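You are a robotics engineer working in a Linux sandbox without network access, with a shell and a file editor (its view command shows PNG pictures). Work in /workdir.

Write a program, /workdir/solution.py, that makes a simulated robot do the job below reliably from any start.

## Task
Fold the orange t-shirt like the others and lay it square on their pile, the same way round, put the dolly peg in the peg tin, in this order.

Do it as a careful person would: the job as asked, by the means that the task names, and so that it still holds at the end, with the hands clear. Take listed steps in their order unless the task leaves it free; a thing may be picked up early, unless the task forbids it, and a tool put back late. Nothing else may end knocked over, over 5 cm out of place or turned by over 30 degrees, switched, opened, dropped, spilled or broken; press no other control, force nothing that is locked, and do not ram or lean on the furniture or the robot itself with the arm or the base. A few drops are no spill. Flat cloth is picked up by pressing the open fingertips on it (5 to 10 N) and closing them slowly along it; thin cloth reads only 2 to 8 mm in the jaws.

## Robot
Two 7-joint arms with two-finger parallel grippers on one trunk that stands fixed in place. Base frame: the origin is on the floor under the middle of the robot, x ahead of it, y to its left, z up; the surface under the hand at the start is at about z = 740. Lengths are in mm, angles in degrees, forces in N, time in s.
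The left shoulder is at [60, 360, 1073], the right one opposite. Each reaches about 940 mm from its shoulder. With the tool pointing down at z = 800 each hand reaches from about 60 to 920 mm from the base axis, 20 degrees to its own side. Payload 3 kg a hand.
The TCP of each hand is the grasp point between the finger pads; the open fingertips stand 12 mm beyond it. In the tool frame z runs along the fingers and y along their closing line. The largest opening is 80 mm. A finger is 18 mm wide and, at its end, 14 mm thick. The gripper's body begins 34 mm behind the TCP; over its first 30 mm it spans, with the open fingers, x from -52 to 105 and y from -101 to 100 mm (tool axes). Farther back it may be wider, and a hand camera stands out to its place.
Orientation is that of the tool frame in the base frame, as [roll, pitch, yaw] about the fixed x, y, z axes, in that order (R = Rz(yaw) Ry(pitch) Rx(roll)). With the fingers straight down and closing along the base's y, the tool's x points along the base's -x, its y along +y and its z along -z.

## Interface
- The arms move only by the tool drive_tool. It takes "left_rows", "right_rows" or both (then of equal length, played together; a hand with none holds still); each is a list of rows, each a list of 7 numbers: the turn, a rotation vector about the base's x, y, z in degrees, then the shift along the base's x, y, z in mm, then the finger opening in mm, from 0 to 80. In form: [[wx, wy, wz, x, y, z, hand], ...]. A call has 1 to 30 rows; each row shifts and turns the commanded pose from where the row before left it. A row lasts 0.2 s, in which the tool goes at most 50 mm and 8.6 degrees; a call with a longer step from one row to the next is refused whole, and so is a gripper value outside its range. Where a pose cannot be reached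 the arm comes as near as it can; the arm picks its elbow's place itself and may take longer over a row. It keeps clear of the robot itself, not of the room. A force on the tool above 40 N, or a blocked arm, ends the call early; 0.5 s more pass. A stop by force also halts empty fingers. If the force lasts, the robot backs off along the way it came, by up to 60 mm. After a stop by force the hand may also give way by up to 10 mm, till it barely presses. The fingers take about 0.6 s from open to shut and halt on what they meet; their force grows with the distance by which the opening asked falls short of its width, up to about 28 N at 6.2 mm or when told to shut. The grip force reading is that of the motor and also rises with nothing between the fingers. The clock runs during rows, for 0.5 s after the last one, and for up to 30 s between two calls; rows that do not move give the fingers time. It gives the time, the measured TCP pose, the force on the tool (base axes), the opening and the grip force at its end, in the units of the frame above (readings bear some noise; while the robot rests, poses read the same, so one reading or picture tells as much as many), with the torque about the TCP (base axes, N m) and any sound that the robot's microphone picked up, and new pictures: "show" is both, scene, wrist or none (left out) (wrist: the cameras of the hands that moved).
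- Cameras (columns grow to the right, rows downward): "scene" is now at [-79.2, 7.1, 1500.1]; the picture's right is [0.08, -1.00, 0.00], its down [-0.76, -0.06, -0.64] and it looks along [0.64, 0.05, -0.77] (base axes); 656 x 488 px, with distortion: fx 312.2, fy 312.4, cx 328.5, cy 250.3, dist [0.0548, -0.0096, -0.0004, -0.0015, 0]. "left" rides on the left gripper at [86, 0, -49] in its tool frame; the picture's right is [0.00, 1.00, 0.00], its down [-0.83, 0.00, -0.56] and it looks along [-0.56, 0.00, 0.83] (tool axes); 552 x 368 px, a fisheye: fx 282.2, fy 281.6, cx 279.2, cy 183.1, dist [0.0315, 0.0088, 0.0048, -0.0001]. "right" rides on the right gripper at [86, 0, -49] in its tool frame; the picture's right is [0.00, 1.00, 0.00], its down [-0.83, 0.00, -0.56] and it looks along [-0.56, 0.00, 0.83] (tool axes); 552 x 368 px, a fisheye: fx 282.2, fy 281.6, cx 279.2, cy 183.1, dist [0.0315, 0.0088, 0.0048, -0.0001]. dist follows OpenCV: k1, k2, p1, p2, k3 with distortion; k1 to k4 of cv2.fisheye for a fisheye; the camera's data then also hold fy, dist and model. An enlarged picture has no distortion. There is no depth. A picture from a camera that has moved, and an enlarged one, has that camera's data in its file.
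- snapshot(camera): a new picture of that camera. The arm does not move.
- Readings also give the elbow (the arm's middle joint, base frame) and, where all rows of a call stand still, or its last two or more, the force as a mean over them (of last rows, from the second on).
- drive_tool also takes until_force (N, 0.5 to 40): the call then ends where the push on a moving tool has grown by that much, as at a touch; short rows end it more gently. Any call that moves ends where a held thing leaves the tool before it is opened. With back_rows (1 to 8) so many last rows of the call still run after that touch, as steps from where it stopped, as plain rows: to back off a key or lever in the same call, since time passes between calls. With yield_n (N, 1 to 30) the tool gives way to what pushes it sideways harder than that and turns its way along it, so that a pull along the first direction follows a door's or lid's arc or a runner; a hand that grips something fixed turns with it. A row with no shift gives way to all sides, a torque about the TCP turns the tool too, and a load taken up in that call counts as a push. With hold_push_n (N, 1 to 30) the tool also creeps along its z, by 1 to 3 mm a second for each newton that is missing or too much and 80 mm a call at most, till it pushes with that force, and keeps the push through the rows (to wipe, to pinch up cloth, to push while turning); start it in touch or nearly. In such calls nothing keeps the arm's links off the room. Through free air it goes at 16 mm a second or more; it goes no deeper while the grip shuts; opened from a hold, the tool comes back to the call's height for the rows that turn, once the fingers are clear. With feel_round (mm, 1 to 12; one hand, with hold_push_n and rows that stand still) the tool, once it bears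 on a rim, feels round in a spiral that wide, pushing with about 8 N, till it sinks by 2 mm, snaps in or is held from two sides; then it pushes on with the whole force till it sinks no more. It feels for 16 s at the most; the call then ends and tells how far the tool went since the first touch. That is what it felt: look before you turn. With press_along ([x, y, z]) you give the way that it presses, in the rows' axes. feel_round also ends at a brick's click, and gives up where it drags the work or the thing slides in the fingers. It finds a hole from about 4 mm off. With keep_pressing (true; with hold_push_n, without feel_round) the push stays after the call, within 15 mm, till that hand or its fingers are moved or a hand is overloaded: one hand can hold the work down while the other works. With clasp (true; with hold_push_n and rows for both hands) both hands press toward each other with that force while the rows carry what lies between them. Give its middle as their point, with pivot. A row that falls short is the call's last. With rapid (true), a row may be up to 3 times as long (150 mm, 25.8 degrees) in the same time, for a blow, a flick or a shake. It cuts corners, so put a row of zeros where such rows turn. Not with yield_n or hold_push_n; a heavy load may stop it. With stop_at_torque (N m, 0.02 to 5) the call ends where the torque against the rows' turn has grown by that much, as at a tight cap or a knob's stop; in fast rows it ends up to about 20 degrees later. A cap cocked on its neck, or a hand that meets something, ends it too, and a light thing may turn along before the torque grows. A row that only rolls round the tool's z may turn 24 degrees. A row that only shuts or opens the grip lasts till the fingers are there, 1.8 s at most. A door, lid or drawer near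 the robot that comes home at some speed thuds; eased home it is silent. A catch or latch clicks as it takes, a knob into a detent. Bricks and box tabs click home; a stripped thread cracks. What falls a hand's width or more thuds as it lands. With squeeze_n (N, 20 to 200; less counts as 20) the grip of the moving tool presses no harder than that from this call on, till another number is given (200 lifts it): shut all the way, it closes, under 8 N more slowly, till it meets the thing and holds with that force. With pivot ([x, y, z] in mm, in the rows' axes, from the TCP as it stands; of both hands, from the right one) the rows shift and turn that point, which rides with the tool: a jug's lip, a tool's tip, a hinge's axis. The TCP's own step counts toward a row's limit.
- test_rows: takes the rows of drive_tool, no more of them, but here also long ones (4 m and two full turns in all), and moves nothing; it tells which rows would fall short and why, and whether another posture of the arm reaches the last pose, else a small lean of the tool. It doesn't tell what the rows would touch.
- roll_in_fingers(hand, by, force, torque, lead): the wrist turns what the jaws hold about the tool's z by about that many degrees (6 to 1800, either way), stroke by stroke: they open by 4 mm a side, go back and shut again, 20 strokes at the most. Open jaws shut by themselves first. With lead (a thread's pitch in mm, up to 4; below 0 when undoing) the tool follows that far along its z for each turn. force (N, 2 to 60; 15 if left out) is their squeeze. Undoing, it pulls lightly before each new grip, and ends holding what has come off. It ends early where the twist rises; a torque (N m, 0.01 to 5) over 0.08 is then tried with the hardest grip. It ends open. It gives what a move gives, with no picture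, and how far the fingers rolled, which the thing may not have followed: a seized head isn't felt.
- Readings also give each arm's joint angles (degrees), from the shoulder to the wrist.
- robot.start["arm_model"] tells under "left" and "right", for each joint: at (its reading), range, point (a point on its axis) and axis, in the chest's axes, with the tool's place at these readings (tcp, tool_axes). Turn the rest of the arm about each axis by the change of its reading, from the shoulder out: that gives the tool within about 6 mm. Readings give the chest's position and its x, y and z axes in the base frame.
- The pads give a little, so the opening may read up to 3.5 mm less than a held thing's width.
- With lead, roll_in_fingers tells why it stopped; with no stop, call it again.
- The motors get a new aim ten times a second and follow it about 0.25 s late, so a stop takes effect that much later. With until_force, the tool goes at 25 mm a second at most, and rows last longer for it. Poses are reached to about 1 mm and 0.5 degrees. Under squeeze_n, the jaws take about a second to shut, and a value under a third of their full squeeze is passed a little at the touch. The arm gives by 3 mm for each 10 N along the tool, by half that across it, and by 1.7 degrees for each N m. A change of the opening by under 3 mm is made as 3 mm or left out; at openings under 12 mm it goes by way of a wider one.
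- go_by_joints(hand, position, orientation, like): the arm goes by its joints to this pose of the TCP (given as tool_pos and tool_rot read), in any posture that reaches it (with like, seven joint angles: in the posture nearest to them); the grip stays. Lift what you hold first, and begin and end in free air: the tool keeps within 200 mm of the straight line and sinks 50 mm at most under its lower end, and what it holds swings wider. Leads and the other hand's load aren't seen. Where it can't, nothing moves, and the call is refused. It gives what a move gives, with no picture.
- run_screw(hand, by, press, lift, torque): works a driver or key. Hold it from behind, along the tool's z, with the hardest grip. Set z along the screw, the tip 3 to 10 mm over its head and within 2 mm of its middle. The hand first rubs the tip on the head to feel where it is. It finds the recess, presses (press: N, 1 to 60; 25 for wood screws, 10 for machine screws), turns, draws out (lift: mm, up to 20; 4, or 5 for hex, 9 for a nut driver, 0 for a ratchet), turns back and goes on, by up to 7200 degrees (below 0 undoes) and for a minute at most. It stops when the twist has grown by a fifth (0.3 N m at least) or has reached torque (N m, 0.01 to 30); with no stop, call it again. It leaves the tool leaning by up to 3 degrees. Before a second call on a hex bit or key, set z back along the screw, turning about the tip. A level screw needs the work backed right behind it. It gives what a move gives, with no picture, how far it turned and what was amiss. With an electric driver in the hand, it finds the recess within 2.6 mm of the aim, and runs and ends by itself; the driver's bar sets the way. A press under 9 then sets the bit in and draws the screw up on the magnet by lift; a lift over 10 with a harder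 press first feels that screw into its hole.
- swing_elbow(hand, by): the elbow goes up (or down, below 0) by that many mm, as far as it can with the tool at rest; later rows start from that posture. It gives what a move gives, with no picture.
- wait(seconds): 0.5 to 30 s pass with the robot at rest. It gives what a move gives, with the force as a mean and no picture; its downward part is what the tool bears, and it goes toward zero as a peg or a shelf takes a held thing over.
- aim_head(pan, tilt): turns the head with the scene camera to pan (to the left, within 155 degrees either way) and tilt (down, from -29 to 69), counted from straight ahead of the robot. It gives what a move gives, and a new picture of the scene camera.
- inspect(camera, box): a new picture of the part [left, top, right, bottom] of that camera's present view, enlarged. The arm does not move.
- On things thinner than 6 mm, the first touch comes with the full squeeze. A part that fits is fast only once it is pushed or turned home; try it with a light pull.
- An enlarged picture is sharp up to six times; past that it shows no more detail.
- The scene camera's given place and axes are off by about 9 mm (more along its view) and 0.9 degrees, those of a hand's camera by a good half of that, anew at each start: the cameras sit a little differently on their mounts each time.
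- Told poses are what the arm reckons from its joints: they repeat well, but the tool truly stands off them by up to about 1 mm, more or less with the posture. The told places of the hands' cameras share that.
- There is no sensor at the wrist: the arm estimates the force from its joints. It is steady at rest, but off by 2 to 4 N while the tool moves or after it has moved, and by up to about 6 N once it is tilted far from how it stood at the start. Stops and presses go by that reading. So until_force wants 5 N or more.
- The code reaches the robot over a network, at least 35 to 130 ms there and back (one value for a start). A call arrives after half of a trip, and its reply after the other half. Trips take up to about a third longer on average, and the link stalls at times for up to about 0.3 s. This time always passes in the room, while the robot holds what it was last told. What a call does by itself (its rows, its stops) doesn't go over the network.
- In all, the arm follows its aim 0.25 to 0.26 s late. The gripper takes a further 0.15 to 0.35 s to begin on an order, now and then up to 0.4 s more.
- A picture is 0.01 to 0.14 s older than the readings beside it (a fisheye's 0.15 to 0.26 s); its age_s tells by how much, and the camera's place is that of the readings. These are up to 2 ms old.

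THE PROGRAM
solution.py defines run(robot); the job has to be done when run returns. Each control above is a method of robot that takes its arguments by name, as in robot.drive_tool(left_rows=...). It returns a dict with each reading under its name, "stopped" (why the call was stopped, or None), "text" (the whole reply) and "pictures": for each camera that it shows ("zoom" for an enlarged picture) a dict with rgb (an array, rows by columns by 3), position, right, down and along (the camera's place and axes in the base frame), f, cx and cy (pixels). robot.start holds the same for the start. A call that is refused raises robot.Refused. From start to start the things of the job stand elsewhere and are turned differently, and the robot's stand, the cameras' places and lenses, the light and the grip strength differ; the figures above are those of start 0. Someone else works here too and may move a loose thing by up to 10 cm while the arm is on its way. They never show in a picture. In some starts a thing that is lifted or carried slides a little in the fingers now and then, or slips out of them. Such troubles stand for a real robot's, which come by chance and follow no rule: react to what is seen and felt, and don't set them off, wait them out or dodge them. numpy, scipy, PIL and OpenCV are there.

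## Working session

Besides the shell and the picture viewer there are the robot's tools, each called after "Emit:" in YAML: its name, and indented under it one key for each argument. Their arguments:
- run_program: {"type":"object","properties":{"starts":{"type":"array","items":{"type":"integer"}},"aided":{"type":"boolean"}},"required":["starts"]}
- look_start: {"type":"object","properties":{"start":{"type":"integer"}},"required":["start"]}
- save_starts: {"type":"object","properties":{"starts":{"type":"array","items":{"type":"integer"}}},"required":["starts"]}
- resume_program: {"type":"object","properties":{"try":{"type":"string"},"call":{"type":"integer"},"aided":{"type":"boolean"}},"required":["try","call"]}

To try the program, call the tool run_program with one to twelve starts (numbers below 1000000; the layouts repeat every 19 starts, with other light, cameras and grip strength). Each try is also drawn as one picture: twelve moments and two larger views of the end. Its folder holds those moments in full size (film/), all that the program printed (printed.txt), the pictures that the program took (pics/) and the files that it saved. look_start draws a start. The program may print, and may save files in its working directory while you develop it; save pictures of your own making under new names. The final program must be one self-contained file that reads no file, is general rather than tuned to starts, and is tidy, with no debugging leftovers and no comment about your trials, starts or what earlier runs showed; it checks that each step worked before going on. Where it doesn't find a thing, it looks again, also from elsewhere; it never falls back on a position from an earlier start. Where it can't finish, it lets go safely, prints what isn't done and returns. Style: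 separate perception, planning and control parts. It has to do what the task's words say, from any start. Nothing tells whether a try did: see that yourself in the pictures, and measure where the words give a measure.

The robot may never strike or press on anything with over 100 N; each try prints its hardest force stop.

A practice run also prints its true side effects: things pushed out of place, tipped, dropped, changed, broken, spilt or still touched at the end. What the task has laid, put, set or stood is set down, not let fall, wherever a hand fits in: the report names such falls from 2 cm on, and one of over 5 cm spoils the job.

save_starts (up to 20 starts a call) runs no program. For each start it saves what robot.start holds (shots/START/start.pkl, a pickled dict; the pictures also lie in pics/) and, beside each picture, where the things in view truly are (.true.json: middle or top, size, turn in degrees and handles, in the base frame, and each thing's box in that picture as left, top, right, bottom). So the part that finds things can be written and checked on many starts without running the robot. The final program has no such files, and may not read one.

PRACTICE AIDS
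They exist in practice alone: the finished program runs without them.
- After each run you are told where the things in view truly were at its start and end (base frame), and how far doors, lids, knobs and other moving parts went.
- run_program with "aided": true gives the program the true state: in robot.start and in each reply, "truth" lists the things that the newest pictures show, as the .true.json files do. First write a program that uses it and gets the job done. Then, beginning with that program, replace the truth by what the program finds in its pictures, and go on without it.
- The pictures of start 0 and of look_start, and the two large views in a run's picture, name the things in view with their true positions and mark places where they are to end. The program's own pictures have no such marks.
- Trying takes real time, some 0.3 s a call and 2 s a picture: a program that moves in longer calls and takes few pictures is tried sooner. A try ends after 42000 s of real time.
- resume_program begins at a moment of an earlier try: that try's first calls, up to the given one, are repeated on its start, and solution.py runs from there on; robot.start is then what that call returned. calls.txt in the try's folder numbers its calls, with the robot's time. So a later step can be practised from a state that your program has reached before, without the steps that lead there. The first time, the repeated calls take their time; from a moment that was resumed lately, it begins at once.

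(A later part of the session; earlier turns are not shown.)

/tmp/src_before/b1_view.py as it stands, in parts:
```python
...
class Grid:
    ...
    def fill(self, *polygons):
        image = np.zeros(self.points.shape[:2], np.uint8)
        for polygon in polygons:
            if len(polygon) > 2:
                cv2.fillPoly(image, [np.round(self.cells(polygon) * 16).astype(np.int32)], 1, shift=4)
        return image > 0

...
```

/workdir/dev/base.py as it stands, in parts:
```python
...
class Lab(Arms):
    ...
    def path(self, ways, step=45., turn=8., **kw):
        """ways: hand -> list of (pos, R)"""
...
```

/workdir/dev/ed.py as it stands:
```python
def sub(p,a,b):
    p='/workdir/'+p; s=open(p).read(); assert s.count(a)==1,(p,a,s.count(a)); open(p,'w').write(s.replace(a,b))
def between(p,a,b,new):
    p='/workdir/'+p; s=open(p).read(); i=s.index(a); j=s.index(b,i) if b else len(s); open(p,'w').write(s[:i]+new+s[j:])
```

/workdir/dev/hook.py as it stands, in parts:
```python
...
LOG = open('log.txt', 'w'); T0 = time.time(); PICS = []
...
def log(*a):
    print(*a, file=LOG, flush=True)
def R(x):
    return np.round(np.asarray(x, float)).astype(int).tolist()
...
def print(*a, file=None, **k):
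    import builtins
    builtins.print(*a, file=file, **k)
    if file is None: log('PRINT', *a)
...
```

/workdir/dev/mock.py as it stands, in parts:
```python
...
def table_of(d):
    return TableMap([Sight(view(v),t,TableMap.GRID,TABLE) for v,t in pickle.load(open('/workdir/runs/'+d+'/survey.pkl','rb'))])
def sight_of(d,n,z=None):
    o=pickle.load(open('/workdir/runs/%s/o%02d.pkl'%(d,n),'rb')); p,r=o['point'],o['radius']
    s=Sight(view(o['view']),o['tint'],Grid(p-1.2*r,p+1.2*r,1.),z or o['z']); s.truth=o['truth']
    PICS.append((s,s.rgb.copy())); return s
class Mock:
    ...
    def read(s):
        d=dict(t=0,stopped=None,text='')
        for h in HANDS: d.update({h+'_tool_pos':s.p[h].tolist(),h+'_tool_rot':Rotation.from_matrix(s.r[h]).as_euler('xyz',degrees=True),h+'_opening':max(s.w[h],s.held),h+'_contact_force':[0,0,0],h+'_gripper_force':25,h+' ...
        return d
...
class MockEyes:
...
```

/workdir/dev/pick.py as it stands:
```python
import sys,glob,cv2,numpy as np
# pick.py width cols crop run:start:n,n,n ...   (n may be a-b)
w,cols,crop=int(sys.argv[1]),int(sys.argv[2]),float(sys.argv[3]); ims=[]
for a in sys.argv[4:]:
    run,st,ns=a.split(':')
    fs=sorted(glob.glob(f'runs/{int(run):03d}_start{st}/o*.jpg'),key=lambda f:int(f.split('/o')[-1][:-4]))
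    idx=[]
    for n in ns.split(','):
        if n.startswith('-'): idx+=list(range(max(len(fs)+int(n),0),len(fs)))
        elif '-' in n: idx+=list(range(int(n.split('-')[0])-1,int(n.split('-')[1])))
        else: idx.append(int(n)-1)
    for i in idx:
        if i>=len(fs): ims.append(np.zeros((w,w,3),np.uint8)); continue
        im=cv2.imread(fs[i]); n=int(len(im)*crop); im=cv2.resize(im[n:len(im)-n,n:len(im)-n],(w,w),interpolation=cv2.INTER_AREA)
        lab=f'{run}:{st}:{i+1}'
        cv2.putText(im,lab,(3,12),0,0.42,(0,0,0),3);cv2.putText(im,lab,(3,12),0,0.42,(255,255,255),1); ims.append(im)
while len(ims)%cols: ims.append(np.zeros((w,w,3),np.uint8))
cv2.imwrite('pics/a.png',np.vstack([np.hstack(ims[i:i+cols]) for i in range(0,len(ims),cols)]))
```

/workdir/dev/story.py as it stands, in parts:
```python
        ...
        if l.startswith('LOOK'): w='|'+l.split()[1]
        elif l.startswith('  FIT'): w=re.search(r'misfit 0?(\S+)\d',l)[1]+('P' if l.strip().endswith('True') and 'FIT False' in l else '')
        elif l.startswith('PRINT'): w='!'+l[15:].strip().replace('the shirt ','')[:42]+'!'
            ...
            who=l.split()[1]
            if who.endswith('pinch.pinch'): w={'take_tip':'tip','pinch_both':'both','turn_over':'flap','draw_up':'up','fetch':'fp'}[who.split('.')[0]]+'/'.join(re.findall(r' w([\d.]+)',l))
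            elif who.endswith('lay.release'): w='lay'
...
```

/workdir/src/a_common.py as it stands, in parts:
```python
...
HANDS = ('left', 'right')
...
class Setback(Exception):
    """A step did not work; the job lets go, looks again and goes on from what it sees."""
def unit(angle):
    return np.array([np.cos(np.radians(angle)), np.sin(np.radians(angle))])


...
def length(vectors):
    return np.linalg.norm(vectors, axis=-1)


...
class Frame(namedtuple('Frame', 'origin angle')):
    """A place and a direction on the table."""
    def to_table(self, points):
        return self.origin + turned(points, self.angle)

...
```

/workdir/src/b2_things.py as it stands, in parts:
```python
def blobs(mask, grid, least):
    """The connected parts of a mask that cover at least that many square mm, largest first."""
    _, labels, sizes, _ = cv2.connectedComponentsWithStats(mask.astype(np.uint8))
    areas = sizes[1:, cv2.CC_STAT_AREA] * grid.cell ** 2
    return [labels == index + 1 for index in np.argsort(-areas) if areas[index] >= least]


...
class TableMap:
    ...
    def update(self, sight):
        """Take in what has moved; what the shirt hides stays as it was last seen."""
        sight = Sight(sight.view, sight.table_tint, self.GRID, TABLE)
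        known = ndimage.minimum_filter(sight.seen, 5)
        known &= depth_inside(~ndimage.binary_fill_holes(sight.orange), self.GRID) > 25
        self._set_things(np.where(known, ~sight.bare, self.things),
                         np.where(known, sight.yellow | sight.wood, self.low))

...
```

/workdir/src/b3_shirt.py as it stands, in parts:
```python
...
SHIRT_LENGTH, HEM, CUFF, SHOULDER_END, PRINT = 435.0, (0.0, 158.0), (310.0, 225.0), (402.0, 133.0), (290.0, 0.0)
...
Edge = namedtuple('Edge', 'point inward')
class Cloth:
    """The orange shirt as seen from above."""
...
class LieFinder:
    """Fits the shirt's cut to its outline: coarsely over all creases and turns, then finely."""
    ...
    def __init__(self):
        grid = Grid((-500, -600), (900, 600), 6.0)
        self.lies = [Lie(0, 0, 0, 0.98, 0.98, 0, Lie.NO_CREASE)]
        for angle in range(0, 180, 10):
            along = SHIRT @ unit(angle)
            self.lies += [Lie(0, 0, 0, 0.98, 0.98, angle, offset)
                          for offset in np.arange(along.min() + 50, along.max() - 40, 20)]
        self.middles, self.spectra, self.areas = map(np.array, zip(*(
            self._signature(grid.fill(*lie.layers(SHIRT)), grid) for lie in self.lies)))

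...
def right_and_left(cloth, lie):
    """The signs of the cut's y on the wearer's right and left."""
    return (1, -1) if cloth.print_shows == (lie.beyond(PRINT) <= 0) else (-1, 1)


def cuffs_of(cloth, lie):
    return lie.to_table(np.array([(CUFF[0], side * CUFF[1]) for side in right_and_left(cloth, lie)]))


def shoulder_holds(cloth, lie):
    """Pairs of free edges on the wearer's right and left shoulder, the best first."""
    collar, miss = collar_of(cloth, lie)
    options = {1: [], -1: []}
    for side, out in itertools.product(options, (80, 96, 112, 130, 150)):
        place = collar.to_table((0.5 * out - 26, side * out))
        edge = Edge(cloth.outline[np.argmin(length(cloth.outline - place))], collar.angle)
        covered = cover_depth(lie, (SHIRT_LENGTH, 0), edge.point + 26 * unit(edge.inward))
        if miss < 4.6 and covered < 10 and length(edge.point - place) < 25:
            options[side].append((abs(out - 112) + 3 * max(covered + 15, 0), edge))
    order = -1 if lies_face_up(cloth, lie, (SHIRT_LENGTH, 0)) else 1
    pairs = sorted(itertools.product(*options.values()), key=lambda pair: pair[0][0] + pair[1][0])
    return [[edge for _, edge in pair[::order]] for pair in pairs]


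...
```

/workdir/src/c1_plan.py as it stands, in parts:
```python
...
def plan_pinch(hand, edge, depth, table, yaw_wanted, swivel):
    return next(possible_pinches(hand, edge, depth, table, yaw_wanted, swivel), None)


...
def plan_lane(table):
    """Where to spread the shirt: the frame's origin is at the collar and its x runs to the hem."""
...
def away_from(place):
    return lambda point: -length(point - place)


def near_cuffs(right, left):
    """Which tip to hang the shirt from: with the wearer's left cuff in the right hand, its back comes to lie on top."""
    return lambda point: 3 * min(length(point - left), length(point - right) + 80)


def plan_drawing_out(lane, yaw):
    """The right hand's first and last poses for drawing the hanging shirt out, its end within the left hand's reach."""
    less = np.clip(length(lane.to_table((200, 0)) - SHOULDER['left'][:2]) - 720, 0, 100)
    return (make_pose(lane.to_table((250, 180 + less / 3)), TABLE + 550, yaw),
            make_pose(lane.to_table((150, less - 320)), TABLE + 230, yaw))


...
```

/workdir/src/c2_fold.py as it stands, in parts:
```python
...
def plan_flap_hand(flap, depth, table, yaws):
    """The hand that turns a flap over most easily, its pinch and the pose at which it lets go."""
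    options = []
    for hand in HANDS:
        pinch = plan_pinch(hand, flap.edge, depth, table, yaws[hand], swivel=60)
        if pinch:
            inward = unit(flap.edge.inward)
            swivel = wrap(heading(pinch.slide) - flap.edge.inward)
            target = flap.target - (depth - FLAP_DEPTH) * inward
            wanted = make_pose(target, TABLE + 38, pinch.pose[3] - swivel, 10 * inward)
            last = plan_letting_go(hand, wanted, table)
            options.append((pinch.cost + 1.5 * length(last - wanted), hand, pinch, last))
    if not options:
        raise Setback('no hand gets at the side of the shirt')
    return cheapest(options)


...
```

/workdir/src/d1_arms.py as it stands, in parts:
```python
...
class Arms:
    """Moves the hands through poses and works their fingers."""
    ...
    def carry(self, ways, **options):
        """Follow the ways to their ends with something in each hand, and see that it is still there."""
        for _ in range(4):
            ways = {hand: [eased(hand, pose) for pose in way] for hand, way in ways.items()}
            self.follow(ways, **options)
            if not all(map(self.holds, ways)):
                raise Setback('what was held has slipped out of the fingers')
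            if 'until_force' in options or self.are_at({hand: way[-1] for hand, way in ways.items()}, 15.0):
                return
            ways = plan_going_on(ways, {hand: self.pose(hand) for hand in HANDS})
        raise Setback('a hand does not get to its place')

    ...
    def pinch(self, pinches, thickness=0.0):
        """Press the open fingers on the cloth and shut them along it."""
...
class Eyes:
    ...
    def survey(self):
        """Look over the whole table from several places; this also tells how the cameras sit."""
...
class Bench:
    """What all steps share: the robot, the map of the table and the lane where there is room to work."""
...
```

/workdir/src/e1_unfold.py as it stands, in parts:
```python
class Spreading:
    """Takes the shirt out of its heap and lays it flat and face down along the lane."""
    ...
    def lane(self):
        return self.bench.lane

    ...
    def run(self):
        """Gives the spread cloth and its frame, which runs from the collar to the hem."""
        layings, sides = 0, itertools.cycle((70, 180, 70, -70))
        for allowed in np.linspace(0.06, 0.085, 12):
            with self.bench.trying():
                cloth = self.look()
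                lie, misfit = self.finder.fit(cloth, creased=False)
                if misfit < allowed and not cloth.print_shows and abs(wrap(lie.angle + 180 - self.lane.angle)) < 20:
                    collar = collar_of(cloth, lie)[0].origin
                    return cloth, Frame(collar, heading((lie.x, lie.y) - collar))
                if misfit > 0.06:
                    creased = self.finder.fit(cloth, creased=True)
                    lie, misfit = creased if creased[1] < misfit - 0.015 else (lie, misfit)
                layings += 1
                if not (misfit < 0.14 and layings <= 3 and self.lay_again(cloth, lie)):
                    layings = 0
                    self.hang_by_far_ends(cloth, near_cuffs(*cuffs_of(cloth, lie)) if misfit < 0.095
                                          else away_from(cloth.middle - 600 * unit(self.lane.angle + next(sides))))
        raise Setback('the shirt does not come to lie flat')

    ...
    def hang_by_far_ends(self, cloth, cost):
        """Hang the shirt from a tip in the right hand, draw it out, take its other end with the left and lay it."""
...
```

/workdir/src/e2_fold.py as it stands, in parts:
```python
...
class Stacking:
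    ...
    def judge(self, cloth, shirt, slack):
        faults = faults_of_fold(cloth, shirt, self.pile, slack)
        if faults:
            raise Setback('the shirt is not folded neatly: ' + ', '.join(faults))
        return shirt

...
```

```bash
cd /workdir && sed -i "s/if who.endswith('pinch.pinch'): w=/if who.endswith('pinch.pinch') and float(re.findall(r' w([\\\\d.]+)',l)[0])<30: w=/" dev/story.py && python dev/story.py 037 247 255 256 259 263 | sed 's/no hand gets at the side of the shirt/NOHAND/g; s/what was held has slipped out of the finge/SLIP/g; s/is not folded neatly//g' | cut -c1-1900; for s in 247 248 253 255 256 257 258 259 261 263 264; do echo == $s; grep -E "^LOOK|FOLD|JUDGE" runs/037_start$s/log.txt | awk '/^LOOK/{n=$2} /FOLD/{print n, $0}' | cut -c1-130; done
```

```text
== 247 survey |1 |2 fetch |3 tip2.3 |4 tip2.6 span518 lay |5 .40 .04 both2.9/3.4 span237T lay |6 .04 flap2.3 |7 flap3.1 |8 flap2.3 |9 flap3.1 |10 STRIP both6.8/3.1 |11 |12 |13 !: its size is wrong, i! |14 1.06P .44 tip2.9 |15 tip3.4 span500 lay |16 .34P .17 tip2.3 |17 tip3.4 span479 lay |18 .31 .04 tip2.6 |19 tip2.1 span472 lay |20 .31 .04 both2.6/2.6 span229T lay |21 .08 both2.6/2.6 span252T lay |22 .05 flap2.3 |23 flap2.9 |24 flap2.6 |25 flap2.3 |26 STRIP both4.2/3.6 |27 |28 |29 !: it is not smooth! |30 1.12P .42 tip3.1 |31 tip2.6 span423 lay |32 .17P .03 both3.4/2.6 span311 lay |33 .06 flap2.3 |34 flap2.6 |35 flap2.3 |36 flap5.5 |37 STRIP both0.0/0.0 !stopped in row 11 (right hand): the arm wa! !stopped in row 3 (right hand): the arm was! !the shirt's shoulders could not be pinched! |38 .59 .10 tip2.1 |39 tip3.1 span394 lay |40 .37 .16 tip2.3 |41 tip2.6 span519 lay |42 .40P .06 tip2.6 |43 tip2.3 span519 lay |44 .36 .05 both2.6/3.4 span238T lay |45 .08 .07 both2.6/2.9 span250T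 lay |46 .05 flap2.3 |47 flap2.3 |48 flap2.6 |49 flap3.9 |50 STRIP both7.0/2.3 !SLIP! |51 1.15 .48 tip2.9 |52 tip2.1 span473 lay |53 .59 .18 tip4.2 |54 tip3.4 span490 lay |55 .38P .05 tip2.6 |56 tip2.6 span520 lay |57 .38 .05 both2.3/3.1 span238T lay |58 .91 .22 tip3.1 |59 tip5.5 span442 lay |60 .48P .13 tip3.4 |61 tip3.6 span464 lay |62 .51P .14 tip2.9 |63 tip2.6 span464 lay |64 .56 .10 both2.3/2.6 span263T lay |65 .05 flap2.3 |66 flap2.3 |67 flap2.3 |68 flap2.3 |69 STRIP both3.6/3.9 |70 !: its size is wrong, s! |71 1.05P .43 tip1.8 |72 tip2.9 span496 lay |73 .54 .09 both2.3/2.9 span224T lay |74 .11P .05 tip3.1 |75 tip2.1 span475 lay |76 .33 .03 both2.3/3.9 span252T lay |77 .08 .05 both2.6/2.6 span250T lay |78 .06 flap2.6 |79 flap1.8 |80 flap2.6 |81 flap2.3 |82 flap2.1 |83 STRIP both3.1/2.6 |84 |85 |86 up10.7 |87 STACKED |88 |89 |90 |91 |92 |93 |94 PEGDONE
== 255 survey |1 |2 fetch |3 tip2.3 |4 tip2.1 span518 lay |5 .44 .03 both3.1/2.6 span265T lay |6 .04 flap2.3 |7 !NOHAND! |8 !NOHAND! |9 !NOHAND! |10 flap2.6 |11 flap3.4 |12 STRIP !the shirt's sides are not folded in straig! |13 .36 .05 both3.1/2.9 span225T lay |14 .11 .05 tip2.6 |15 tip2.6 span454 lay |16 .51P .06 tip2.9 |17 tip2.1 span519 lay |18 .41 .05 both2.6/2.6 span272T lay |19 .04 flap3.1 |20 flap2.6 |21 flap2.6 |22 flap4.4 |23 STRIP both3.1/5.7 |24 |25 |26 up7.5 |27 STACKED |28 |29 |30 |31 |32 |33 |34 PEGDONE
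== 256 survey |1 |2 fetch |3 tip2.4 |4 tip4.0 span520 lay |5 .47 .04 both6.8/5.6 span275T lay |6 .04 flap5.6 |7 flap3.2 |8 flap4.8 |9 flap3.2 |10 STRIP both2.0/3.2 |11 !: it is not smooth! |12 1.29P .58 tip2.4 |13 tip2.8 span464 lay |14 .43 .11 both4.0/2.8 span212T lay |15 .41P .15 tip3.2 |16 tip2.8 span518 lay |17 .34 .05 both7.2/3.6 both7.6/3.6 span249T lay |18 .06 flap2.8 |19 flap2.4 |20 flap6.8 |21 flap4.8 |22 STRIP both6.4/5.6 !SLIP! |23 .97 .37 tip6.4 !SLIP! |24 1.02 .38 tip4.0 |25 tip2.8 span347 lay |26 .52P .16 tip2.8 |27 tip2.4 span519 lay |28 .31 .13 both2.0/3.2 span322 lay |29 .10P .06 tip2.8 |30 tip3.6 span479 lay |31 .53 .11 both2.8/4.0 span298T lay |32 .05 flap3.2 |33 flap2.4 |34 flap2.4 |35 flap3.2 |36 STRIP both2.4/4.0 |37 |38 |39 up8.4 |40 STACKED |41 |42 |43 |44 |45 |46 |47 PEGDONE
== 259 survey |1 |2 fetch |3 tip2.4 |4 tip2.9 span520 lay |5 .41 .03 both2.9/2.7 span247T lay |6 .02 flap2.8 |7 flap4.1 |8 flap2.5 |9 flap2.9 |10 STRIP both2.0/4.1 both2.1/4.1 |11 !: its collar is not in! |12 1.26P .52 tip2.1 |13 tip3.5 span473 lay |14 .62 .11 both2.9/4.8 span281 lay |15 .12P .08 tip4.1 |16 tip2.1 span502 lay |17 .31 .03 tip3.2 |18 tip3.2 span520 lay |19 .42 .06 both2.5/3.2 span244T lay |20 .06 flap2.9 |21 flap3.4 |22 flap2.2 |23 flap6.6 |24 flap2.8 |25 STRIP !the shirt's sides are not folded in straig! |26 .51 .09 tip2.2 |27 tip2.8 span517 lay |28 .39 .06 both2.8/7.7 span247T lay |29 .03P tip3.8 |30 tip2.0 span465 lay |31 .37 .03 both2.7/2.5 span252T lay |32 .03 flap2.7 |33 flap8.4 |34 flap2.7 |35 flap2.9 |36 STRIP both2.9/4.1 |37 |38 |39 up8.5 |40 STACKED |41 |42 |43 |44 |45 |46 |47 PEGDONE
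== 263 survey |1 |2 fetch |3 tip2.2 |4 tip2.6 span518 lay |5 .41 .06 both2.2/3.7 span231T lay |6 .05 flap2.6 |7 flap3.7 |8 flap2.6 |9 flap2.2 |10 STRIP both4.1/5.2 |11 !: its size is wrong, i! |12 1.05P .45 tip3.3 |13 tip3.0 span461 lay |14 .63 .07 both3.0/3.0 !stopped in row 1 (right hand): the arm was! |15 .61 .11 both3.7/3.7 span189 span300 lay |16 .17P .09 tip0.0 tip4.1 |17 tip3.7 span406 lay |18 .85 .28 tip2.6 |19 tip6.7 span462 lay |20 .23 .02 tip3.7 |21 tip3.0 span495 lay |22 .30P .05 tip2.6 |23 tip2.2 span520 lay |24 .44 .04 both2.2/4.4 span211T lay |25 .07 flap2.2 |26 flap3.0 |27 flap2.6 |28 flap3.3 |29 STRIP both5.9/3.3 |30 !: its size is wrong, s! |31 .96P .41 tip3.3 |32 tip2.2 span422 lay |33 .18P .03 tip2.6 |34 tip2.6 span519 lay |35 .47 .04 both3.0/4.1 span213T lay |36 .09 both3.3/4.1 span261T lay |37 .07 both5.9/3.0 span289 lay |38 .05 flap2.6 |39 flap2.6 |40 flap3.3 |41 flap3.7 |42 STRIP both6.7/5.2 |43 |44 |45 up7.4 |46 STACKED |47 |48 |49 |50 |51 PEGDONE
== 247
11   FOLD [226, 207] full 0.868 bulge 7 neckline [60, -22] creased 0.035 off [207, 369] 5.5 edge 394 neck [106, -25]
13   FOLD [224, 205] full 0.878 bulge 7 neckline [53, -30] creased 0.046 off [2, 282] -1.0 edge 297 neck [107, -24]
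27   FOLD [236, 189] full 0.850 bulge 6 neckline [65, -8] creased 0.075 off [208, 374] 6.2 edge 391 neck [109, -16]
29   FOLD [237, 193] full 0.857 bulge 8 neckline [64, -6] creased 0.084 off [8, 282] -0.5 edge 290 neck [115, -8]
70   FOLD [237, 217] full 0.810 bulge 22 neckline [65, 10] creased 0.014 off [227, 370] 23.2 edge 426 neck [121, -11]
84   FOLD [224, 184] full 0.875 bulge 7 neckline [53, -4] creased 0.015 off [185, 381] 0.2 edge 384 neck [103, -9]
86   FOLD [222, 184] full 0.877 bulge 7 neckline [44, 16] creased 0.056 off [3, 281] -0.4 edge 285 neck [103, -10]
87   FOLD [222, 189] full 0.881 bulge 7 neckline [52, 6] creased 0.012 off [1, -5] 0.9 edge 11 neck [101, -5]
87   FOLD push [-69, -71] [-7, 9]
== 248
11   FOLD [234, 182] full 0.908 bulge 4 neckline [64, -6] creased 0.000 off [219, 391] 13.0 edge 418 neck [111, -10]
13   FOLD [237, 180] full 0.896 bulge 5 neckline [67, -12] creased 0.000 off [2, 281] 1.7 edge 285 neck [113, -16]
14   FOLD [230, 190] full 0.864 bulge 7 neckline [62, -4] creased 0.004 off [4, -9] -0.9 edge 17 neck [103, -5]
14   FOLD push [-79, -74] [-10, 16]
15   FOLD [232, 187] full 0.887 bulge 6 neckline [63, -6] creased 0.000 off [0, -9] -2.4 edge 18 neck [106, -4]
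15   FOLD push [-80, 47] [3, 10]
== 253
11   FOLD [237, 181] full 0.798 bulge 14 neckline [27, 18] creased 0.105 off [211, 402] -4.0 edge 411 neck [96, 26]
== 255
24   FOLD [230, 180] full 0.877 bulge 10 neckline [58, -8] creased 0.035 off [183, 369] 3.9 edge 377 neck [114, 1]
26   FOLD [234, 180] full 0.856 bulge 9 neckline [58, -4] creased 0.029 off [9, 280] -2.5 edge 286 neck [110, 3]
27   FOLD [225, 183] full 0.870 bulge 14 neckline [59, -8] creased 0.022 off [-1, -2] 0.3 edge 6 neck [107, -5]
27   FOLD push [-63, -65] [-12, 5]
== 256
11   FOLD [230, 186] full 0.816 bulge 9 neckline [56, -18] creased 0.156 off [193, 368] -1.7 edge 377 neck [83, -9]
37   FOLD [212, 181] full 0.909 bulge 5 neckline [61, 12] creased 0.018 off [202, 353] 8.8 edge 371 neck [82, 13]
39   FOLD [215, 179] full 0.904 bulge 4 neckline [56, 8] creased 0.027 off [6, 278] 0.1 edge 279 neck [79, 11]
40   FOLD [232, 193] full 0.837 bulge 12 neckline [51, 6] creased 0.058 off [0, 9] 2.3 edge 22 neck [112, 10]
40   FOLD push [-60, -62] [-13, 2]
== 257
11   FOLD [227, 192] full 0.857 bulge 13 neckline [55, 2] creased 0.059 off [191, 365] 13.1 edge 394 neck [114, 4]
13   FOLD [228, 191] full 0.851 bulge 11 neckline [53, 2] creased 0.078 off [4, 281] 0.3 edge 287 neck [111, 3]
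57   FOLD [222, 193] full 0.887 bulge 6 neckline [56, -20] creased 0.044 off [202, 416] 15.5 edge 450 neck [104, -13]
59   FOLD [220, 192] full 0.898 bulge 5 neckline [57, -18] creased 0.078 off [4, 284] -0.1 edge 291 neck [103, -14]
135   FOLD [238, 206] full 0.778 bulge 16 neckline [56, 50] creased 0.034 off [210, 363] -0.9 edge 379 neck [100, 58]
== 258
11   FOLD [231, 194] full 0.870 bulge 5 neckline [45, -6] creased 0.103 off [219, 350] -2.2 edge 362 neck [113, 3]
== 259
11   FOLD [228, 180] full 0.871 bulge 5 neckline [55, 28] creased 0.023 off [195, 368] -2.4 edge 374 neck [107, 35]
37   FOLD [222, 176] full 0.896 bulge 4 neckline [58, 2] creased 0.012 off [237, 383] 0.9 edge 386 neck [107, 8]
39   FOLD [221, 175] full 0.893 bulge 4 neckline [58, -10] creased 0.008 off [5, 282] 0.2 edge 283 neck [106, 5]
40   FOLD [217, 186] full 0.894 bulge 4 neckline [69, 6] creased 0.019 off [-1, 3] -0.4 edge 8 neck [103, 2]
40   FOLD push [-75, -52] [-6, 2]
== 261
11   FOLD [229, 199] full 0.886 bulge 6 neckline [55, -6] creased 0.000 off [217, 433] 0.1 edge 444 neck [114, -9]
13   FOLD [229, 196] full 0.888 bulge 6 neckline [53, -8] creased 0.006 off [3, 282] 0.7 edge 293 neck [114, -13]
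14   FOLD [227, 204] full 0.869 bulge 8 neckline [55, -6] creased 0.001 off [-3, -5] -0.2 edge 18 neck [112, -10]
14   FOLD push [-75, -74] [-7, 7]
== 263
11   FOLD [234, 215] full 0.814 bulge 12 neckline [56, 30] creased 0.140 off [259, 421] 20.4 edge 473 neck [108, 30]
30   FOLD [228, 250] full 0.791 bulge 32 neckline [63, 24] creased 0.062 off [238, 446] 40.9 edge 526 neck [112, 21]
43   FOLD [232, 186] full 0.848 bulge 9 neckline [65, -6] creased 0.025 off [252, 425] 21.8 edge 470 neck [106, -11]
45   FOLD [231, 185] full 0.849 bulge 7 neckline [66, -8] creased 0.040 off [3, 281] 1.3 edge 287 neck [103, -11]
46   FOLD [219, 186] full 0.872 bulge 9 neckline [63, -16] creased 0.035 off [1, 2] 3.0 edge 12 neck [96, -20]
46   FOLD push [-74, -67] [-12, 3]
== 264
11   FOLD [218, 173] full 0.913 bulge 3 neckline [56, -4] creased 0.008 off [223, 353] 2.7 edge 361 neck [106, -9]
13   FOLD [219, 174] full 0.907 bulge 4 neckline [57, -4] creased 0.016 off [6, 280] 0.2 edge 284 neck [105, -12]
14   FOLD [214, 180] full 0.897 bulge 6 neckline [58, -14] creased 0.037 off [1, 4] 2.4 edge 8 neck [100, -18]
14   FOLD push [-62, -59] [-14, 3]
```

```bash
cd /workdir && python dev/pick.py 200 8 0.14 037:253:10-11 037:256:10-11 037:258:10-11 037:259:10-11 037:263:10-11 037:263:29-30 037:247:10-11 037:247:26-27 037:247:69-70 037:257:56-57 037:248:10-11 037:264:10-11
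```

```text
(no output)
```

View /workdir/pics/a.png

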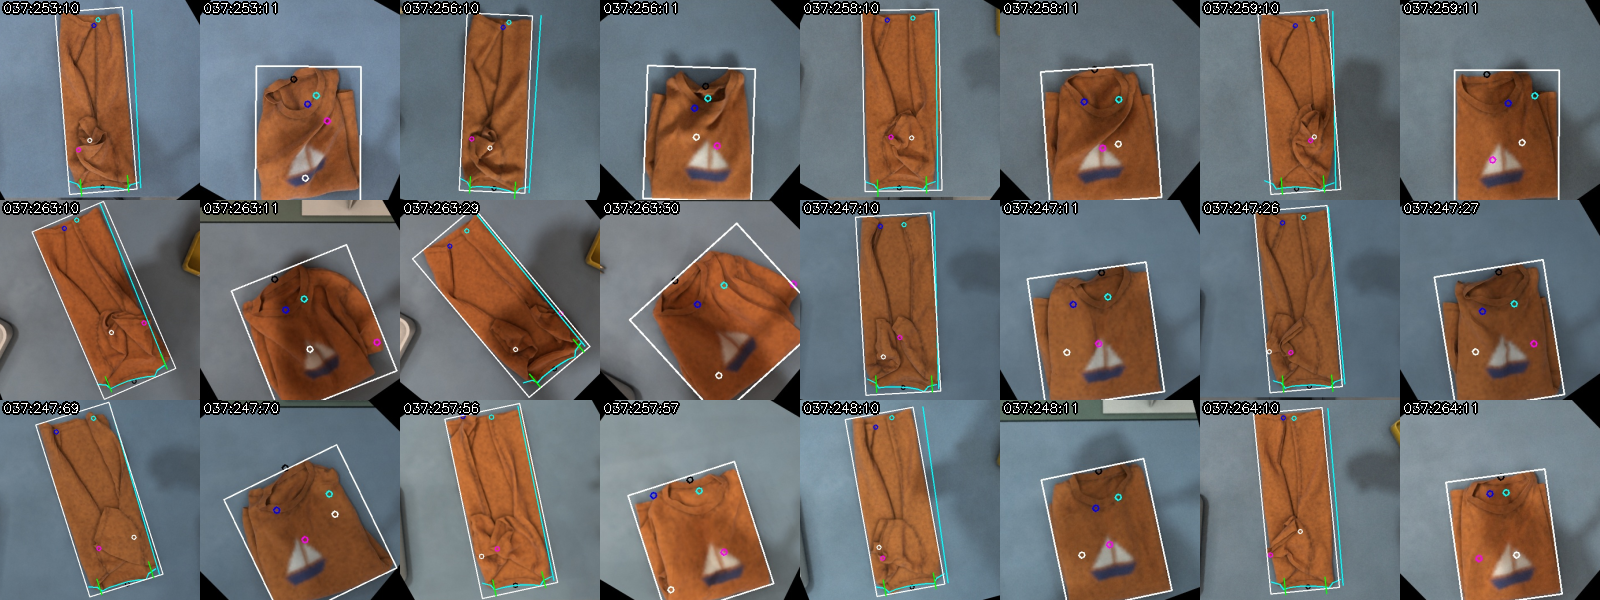

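```bash
cd /workdir && cat >> dev/mock.py <<'EOF'
import builtins,re
P=builtins.print
def looks_of(d):
    out={}; n=0
    for l in open(f'/workdir/runs/{d}/log.txt'):
        if l.startswith('LOOK'): n=int(l.split()[1]); out[n]=[]
        elif n: out[n].append(l)
    return out
def table_at(d,n,survey=None):
    """The map as it stood at look n."""
    t=table_of(survey or d)
    ks=[k for k,ls in looks_of(d).items() if k<=n and any(l.startswith('  LANE') for l in ls)]
    for k in ks[-3:]: t.update(sight_of(d,k))
    return t
def map_pic(t,*polys):
    im=np.dstack([t.top*120,t.things*160+(t.from_tall<0)*95,t.GRID.fill(*polys)*255]).astype(np.uint8)
    return im.transpose(1,0,2)[::-1,::-1][50:].copy()
EOF
cat > /tmp/r.py <<'EOF'
exec(open('/workdir/dev/mock.py').read())
ims=[]
for d,n,sv in (('037_start252',10,'031_start214'),('037_start253',27,'031_start215'),('037_start257',29,'029_start200'),('037_start255',7,None)):
    t=table_at(d,n,sv); c=Cloth(sight_of(d,n)); ims.append(map_pic(t,c.outline))
    P(d,*[l for l in looks_of(d)[n] if 'SIDES' in l or 'SLAB' in l],end='')
cv2.imwrite('/workdir/pics/a.png',np.vstack([np.hstack(ims[:2]),np.hstack(ims[2:])]))
EOF
python /tmp/r.py; grep LANE runs/037_start252/log.txt | uniq -c | head -5;  grep LANE runs/037_start253/log.txt | uniq -c | head -12
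```

```text
037_start252   SIDES [379, -141] -1.6 [[87, 82, 80, 86, 87], [77, 90, 96, 88, 84]] None
   SLAB [587, -147] 0.4 [428, 188] 0.849
037_start253   SIDES [429, -40] 5.3 [[170, 203, 197, 153, 151], [163, 169, 155, 153, 153]] ([414, 148], [402, 37])
037_start257   SIDES [437, -64] 12.7 [[77, 93, 104, 106, 90], [179, 188, 153, 152, 154]] None
   SIDES [437, -64] 13.3 [[76, 91, 101, 103, 87], [181, 189, 155, 155, 158]] ([391, -158], [408, -37])
037_start255   SIDES [330, -34] 4.0 [[156, 200, 177, 106, 89], [183, 229, 148, 152, 154]] ([132, 200], [111, -10])
      1   LANE [360, -190] 6.0
      2   LANE [370, -160] 3.0
      1   LANE [360, -240] 9.0
      2   LANE [370, -160] 3.0
      2   LANE [360, -230] 9.0
      1   LANE [420, -10] 0.0
      5   LANE [420, 0] 0.0
      1   LANE [420, -10] 0.0
      1   LANE [420, -30] 0.0
      1   LANE [420, 30] 0.0
      7   LANE [420, -30] 0.0
      1   LANE [420, 30] 0.0
     16   LANE [420, -30] 0.0
      1   LANE [420, 30] 0.0
      7   LANE [420, -30] 0.0
```

View /workdir/pics/a.png

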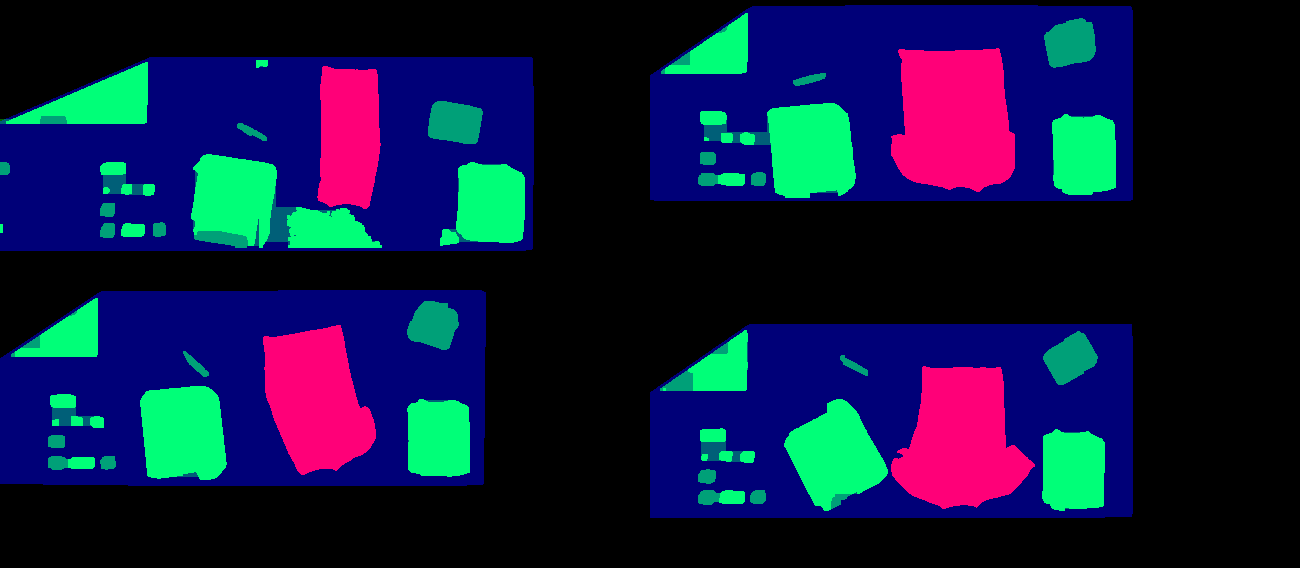

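```bash
cd /workdir && cat > /tmp/r.py <<'EOF'
exec(open('/workdir/dev/mock.py').read())
ims=[]
for d,n,sv,fr,pt in (('037_start253',27,'031_start215',Frame(np.array([429,-40.]),5.3),(414,148)),('037_start257',29,'029_start200',Frame(np.array([437,-64.]),13.3),(391,-158))):
    t=table_at(d,n,sv)
    e=Edge(fr.to_table(pt),fr.angle-90*np.sign(pt[1]))
    for h in HANDS:
        p=plan_pinch(h,e,24,t,0,60); P(d,h,e.point,p and R(p.pose))
    t=table_of(sv)
    for k,ls in looks_of(d).items():
        if k<=n and any(l.startswith('  LANE') for l in ls): t.update(sight_of(d,k)); PICS.clear()
    ims.append(map_pic(t,Cloth(sight_of(d,n)).outline))
    ims.append(map_pic(table_of(d)))
a=np.vstack([np.hstack(ims[:2]),np.hstack(ims[2:])])
b=[]
for d,n in (('037_start252',6),('037_start253',12),('037_start257',14),('034_start244',17)):
    s=sight_of(d,n); im=s.rgb.copy(); im[s.seen&~s.bare&(np.indices(s.seen.shape).sum(0)%8<2)]=(255,0,0)
    b.append(cv2.resize(im.transpose(1,0,2)[::-1,::-1,::-1],(325,325),interpolation=cv2.INTER_AREA))
cv2.imwrite('/workdir/pics/a.png',np.vstack([a,np.hstack(b)]))
EOF
python /tmp/r.py
```

```text
037_start253 left [827.6 145.6] [828, 142, 752, 5, -9, 1]
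037_start253 right [827.6 145.6] None
037_start257 left [ 853.9 -127.8] None
037_start257 right [ 853.9 -127.8] [853, -124, 752, 13, -17, -6]
```

View /workdir/pics/a.png

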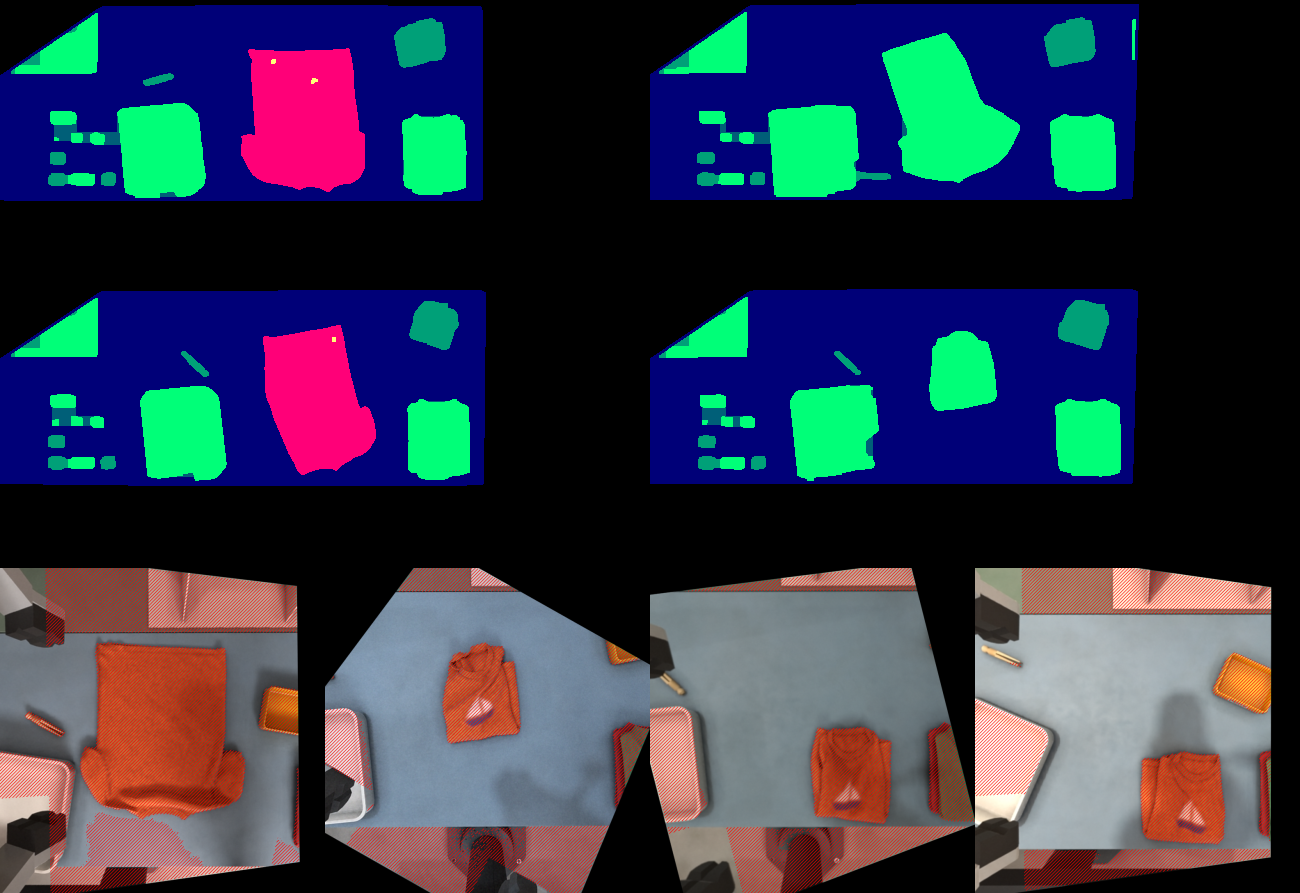

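```bash
cd /workdir && cat > /tmp/r.py <<'EOF'
exec(open('/workdir/dev/mock.py').read())
for d,n,sv in (('037_start253',27,'031_start215'),('037_start257',29,'029_start200')):
    t=table_of(sv)
    for k,ls in looks_of(d).items():
        if k<=n and any(l.startswith('  LANE') for l in ls):
            t.update(sight_of(d,k)); PICS.clear()
            P(d,k,[(R(t.GRID.points[b].mean(0)),int(b.sum()*9)) for b in blobs(t.things,t.GRID,0) if b.sum()*9<900])
EOF
python /tmp/r.py; python dev/pick.py 200 8 0.08 037:258:14-21 037:257:64-67 037:252:15-18 037:263:20-23 037:259:29-31 037:253:24-24
```

```text
037_start253 3 [([762, -47], 504), ([583, 730], 162)]
037_start253 5 [([762, -47], 504), ([583, 730], 162)]
037_start253 6 [([762, -47], 504), ([583, 730], 162)]
037_start253 12 [([762, -47], 504), ([583, 730], 162)]
037_start253 14 [([588, -42], 342), ([758, -44], 279), ([583, 730], 162)]
037_start253 16 [([758, -44], 279), ([869, -54], 162), ([583, 730], 162)]
037_start253 18 [([758, -44], 279), ([583, 730], 162), ([814, 80], 144)]
037_start253 19 [([758, -44], 279), ([816, 78], 207), ([583, 730], 162)]
037_start253 21 [([758, -44], 279), ([816, 78], 207), ([583, 730], 162)]
037_start253 23 [([758, -44], 279), ([816, 78], 207), ([583, 730], 162)]
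037_start253 24 [([758, -44], 279), ([816, 78], 207), ([583, 730], 162)]
037_start253 26 [([758, -44], 279), ([816, 78], 207), ([583, 730], 162)]
037_start253 27 [([758, -44], 279), ([816, 78], 207), ([583, 730], 162)]
037_start257 3 [([584, 732], 414)]
037_start257 5 [([584, 732], 414)]
037_start257 6 [([584, 732], 414)]
037_start257 14 [([584, 732], 414)]
037_start257 16 [([584, 732], 414), ([834, -104], 180)]
037_start257 17 [([584, 732], 414), ([834, -104], 180)]
037_start257 19 [([584, 732], 414), ([834, -104], 180)]
037_start257 21 [([584, 732], 414), ([834, -104], 180)]
037_start257 23 [([584, 732], 414), ([834, -104], 180)]
037_start257 24 [([584, 732], 414), ([834, -104], 180)]
037_start257 26 [([584, 732], 414), ([834, -104], 180)]
037_start257 27 [([584, 732], 414), ([834, -104], 180)]
```

View /workdir/pics/a.png

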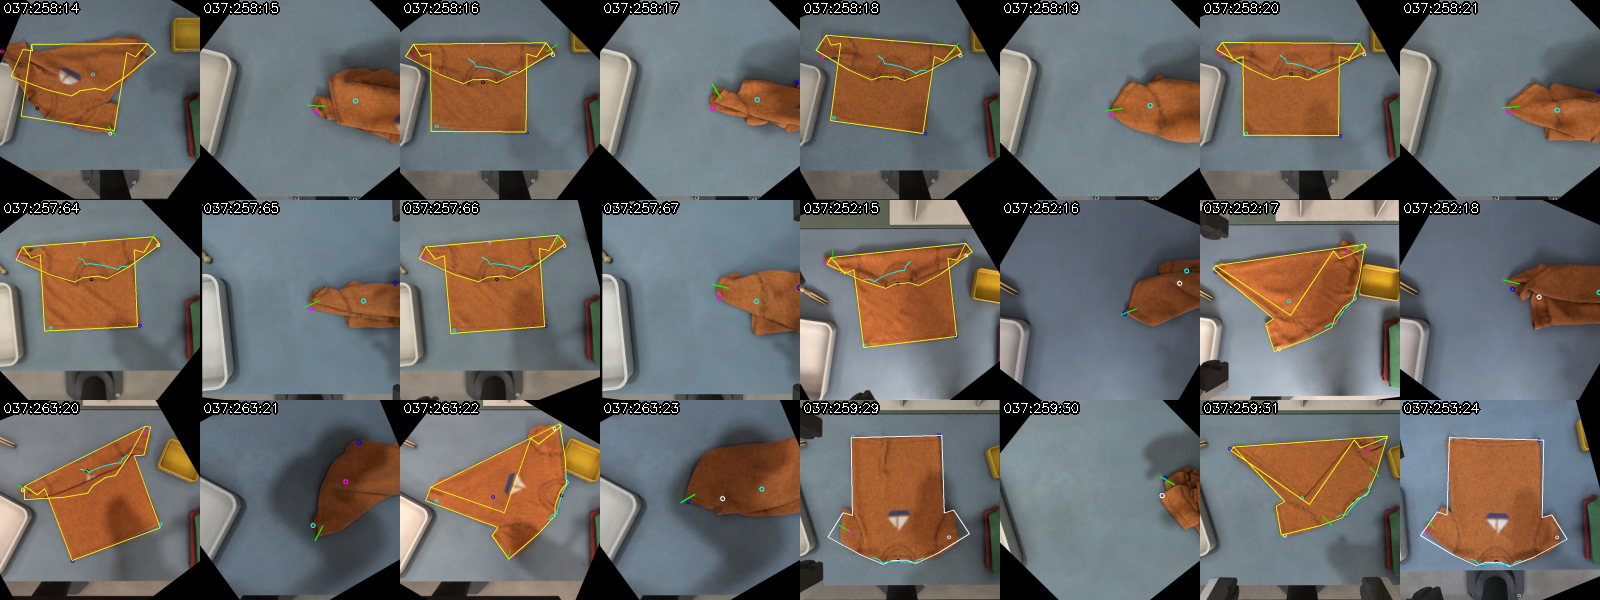

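```bash
cd /workdir && cat > dev/hangs.py <<'EOF'
import glob,re,sys,ast,collections,numpy as np
rows=[]
for d in sorted(glob.glob('/workdir/runs/03[014789]_*')+glob.glob('/workdir/runs/04*_*')+glob.glob('/workdir/runs/029_*')):
    L=[]
    try: f=open(d+'/log.txt')
    except OSError: continue
    for l in f:
        if l.startswith('LOOK'): L.append([l])
        elif L: L[-1].append(l)
    for i,b in enumerate(L[:-2]):
        t=''.join(b); m=re.search(r'take_tip.pinch.pinch l\[(-?\d+), (-?\d+), \d+[^\n]* w\d\.',t); c=re.search(r'(\[\[.*\]\]) (\[.*?\])',b[0])
        if not(m and c and 'lay.release' in t) or 'FIT' in t: continue
        pts=np.array(ast.literal_eval(c[1])+[ast.literal_eval(c[2])],float); names=['h0','h1','c0','c1','nk']
        r=names[np.argmax(pts[:,2])] if pts[:,2].max()>900 else '--'
        dl=np.linalg.norm(pts[:,:2]-(int(m[1]),int(m[2])),axis=1); le=names[np.argmin(dl)] if dl.min()<70 else '--'
        n1,n2=''.join(L[i+1]),''.join(L[i+2])
        out='both' if 'pinch_both' in n1 else 'hang'
        if out=='both': out+='>'+('flat' if 'SIDES' in n2 else 'both' if 'pinch_both' in n2 else 'hang')
        rows.append((r,le,out,d[-12:-9]+':'+d[-3:]+':%d'%(i+2)))
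T=collections.defaultdict(collections.Counter); E=collections.defaultdict(list)
for r,l,o,w in rows: T[r,l][o]+=1; E[r,l,o].append(w)
for k in sorted(T):
    if sum(T[k].values())>2: print(k,dict(T[k]),*(E[(*k,'hang')][-4:] if len(sys.argv)>1 else []))
EOF
python dev/hangs.py x
```

```text
('--', 'c1') {'hang': 3, 'both>both': 1, 'both>hang': 1} 034:228:16 034:228:46 037:253:16
('--', 'h0') {'both>hang': 2, 'hang': 2, 'both>both': 1} 037:252:29 037:257:38
('--', 'h1') {'hang': 3, 'both>hang': 3} 034:229:13 034:244:28 037:256:26
('c0', 'c1') {'both>both': 2, 'hang': 7, 'both>hang': 1} 037:257:111 037:257:113 037:257:115 037:263:20
('c0', 'h0') {'both>flat': 60, 'both>both': 22, 'both>hang': 3, 'hang': 13} 037:252:99 037:252:114 037:257:124 037:259:17
('c1', 'c0') {'hang': 100} 037:258:150 037:258:152 037:258:154 037:258:156
('c1', 'h1') {'both>both': 2, 'hang': 12, 'both>hang': 4} 037:255:16 037:257:21 037:257:70 037:263:22
('h0', 'c0') {'hang': 26, 'both>hang': 3} 037:253:18 037:257:62 037:257:117 037:258:14
('h0', 'nk') {'hang': 5, 'both>hang': 1} 034:229:49 037:247:53 037:252:61 037:252:77
('h1', 'c1') {'hang': 7, 'both>both': 2, 'both>hang': 2} 037:252:110 037:253:42 037:253:44 037:253:85
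('h1', 'nk') {'hang': 4} 034:229:51 034:244:47 037:257:119 037:263:18
('nk', 'h0') {'hang': 6, 'both>flat': 1} 034:231:15 034:243:19 037:252:93 037:252:108
('nk', 'h1') {'hang': 10, 'both>both': 2, 'both>hang': 3} 034:246:21 037:253:21 037:257:19 037:263:33
```

```bash
cd /workdir && cat > /tmp/e.py <<'EOF'
exec(open('/workdir/dev/ed.py').read())
sub('src/b3_shirt.py','for angle in range(0, 180, 10):','for angle in range(-90, 90, 10):')
between('src/b3_shirt.py','def cuffs_of','def shoulder_holds','''def corners_of(cloth, lie, corner):
    return lie.to_table(np.array([(corner[0], side * corner[1]) for side in right_and_left(cloth, lie)]))


''')
between('src/c1_plan.py','def near_cuffs','def plan_drawing_out','''def near_corners(right, left):
    """Which tip to hang the shirt from: with the wearer's left side in the right hand, its back comes to lie on top."""
    return lambda point: 3 * min(length(point - left), length(point - right) + 80)


''')
sub('src/e1_unfold.py','layings, sides = 0, itertools.cycle((70, 180, 70, -70))','layings, sides, corners = 0, itertools.cycle((70, 180, 70, -70)), itertools.cycle((CUFF, HEM))')
between('src/e1_unfold.py','                    self.hang_by_far_ends(cloth, near_cuffs','        raise Setback(\'the shirt does not come to lie flat','''                    self.hang_by_far_ends(cloth, near_corners(*corners_of(cloth, lie, next(corners))) if misfit < 0.1
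                                          else away_from(cloth.middle - 600 * unit(self.lane.angle + next(sides))))
''')
EOF
python /tmp/e.py; cat > dev/refit.py <<'EOF'
exec(open('/workdir/dev/mock.py').read())
Mock.truth=None
ims=[]; tabs={}; finder=LieFinder()
FIRST={int(d[-3:])%19:os.path.basename(d) for d in sorted(glob.glob('/workdir/runs/03[0147]_*')+glob.glob('/workdir/runs/029_*')) if os.path.exists(d+'/survey.pkl') and open(d+'/log.txt').read().count('MOUNTS')==1}
for a in sys.argv[1:]:
    r,s,n=a.split(':'); d=f'{r}_start{s}'
    if d not in tabs: tabs[d]=table_of(FIRST[int(s)%19])
    b=Bench.__new__(Bench); b.arms=Arms(Mock()); b.table=tabs[d]; b.lane=plan_lane(b.table); b.eyes=MockEyes(d,[])
    S=Spreading.__new__(Spreading); S.bench,S.arms,S.eyes,S.table,S.finder=b,b.arms,b.eyes,b.table,finder
    cl=iter([Cloth(sight_of(d,int(n)))]); S.look=lambda: next(cl); at=LOG.tell()
    try: S.run()
    except StopIteration: pass
    t=open('log.txt').read()[at:]
    im=cv2.resize(PICS[-1][1].transpose(1,0,2)[::-1,::-1,::-1][60:-60,60:-60],(200,200),interpolation=cv2.INTER_AREA).copy(); PICS.clear()
    cv2.putText(im,a[4:]+' '+' '.join(re.findall(r'misfit 0?(\S+)',t)),(2,12),0,.45,(255,255,255),1); ims.append(im)
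while len(ims)%8: ims.append(ims[0]*0)
cv2.imwrite('/workdir/pics/a.png',np.vstack([np.hstack(ims[i:i+8]) for i in range(0,len(ims),8)]))
EOF
python dev/refit.py 037:253:18 037:257:62 037:257:117 037:258:14 037:252:110 037:253:42 037:253:44 037:253:85 034:246:23 034:229:22 034:229:49 037:247:53 037:252:61 034:229:51 034:244:47 034:231:15 037:252:93 034:246:21 037:253:21 037:257:19 037:252:99 037:259:17 037:248:5 037:263:5
```

```text
Setback: no tip of the shirt could be pinched
```

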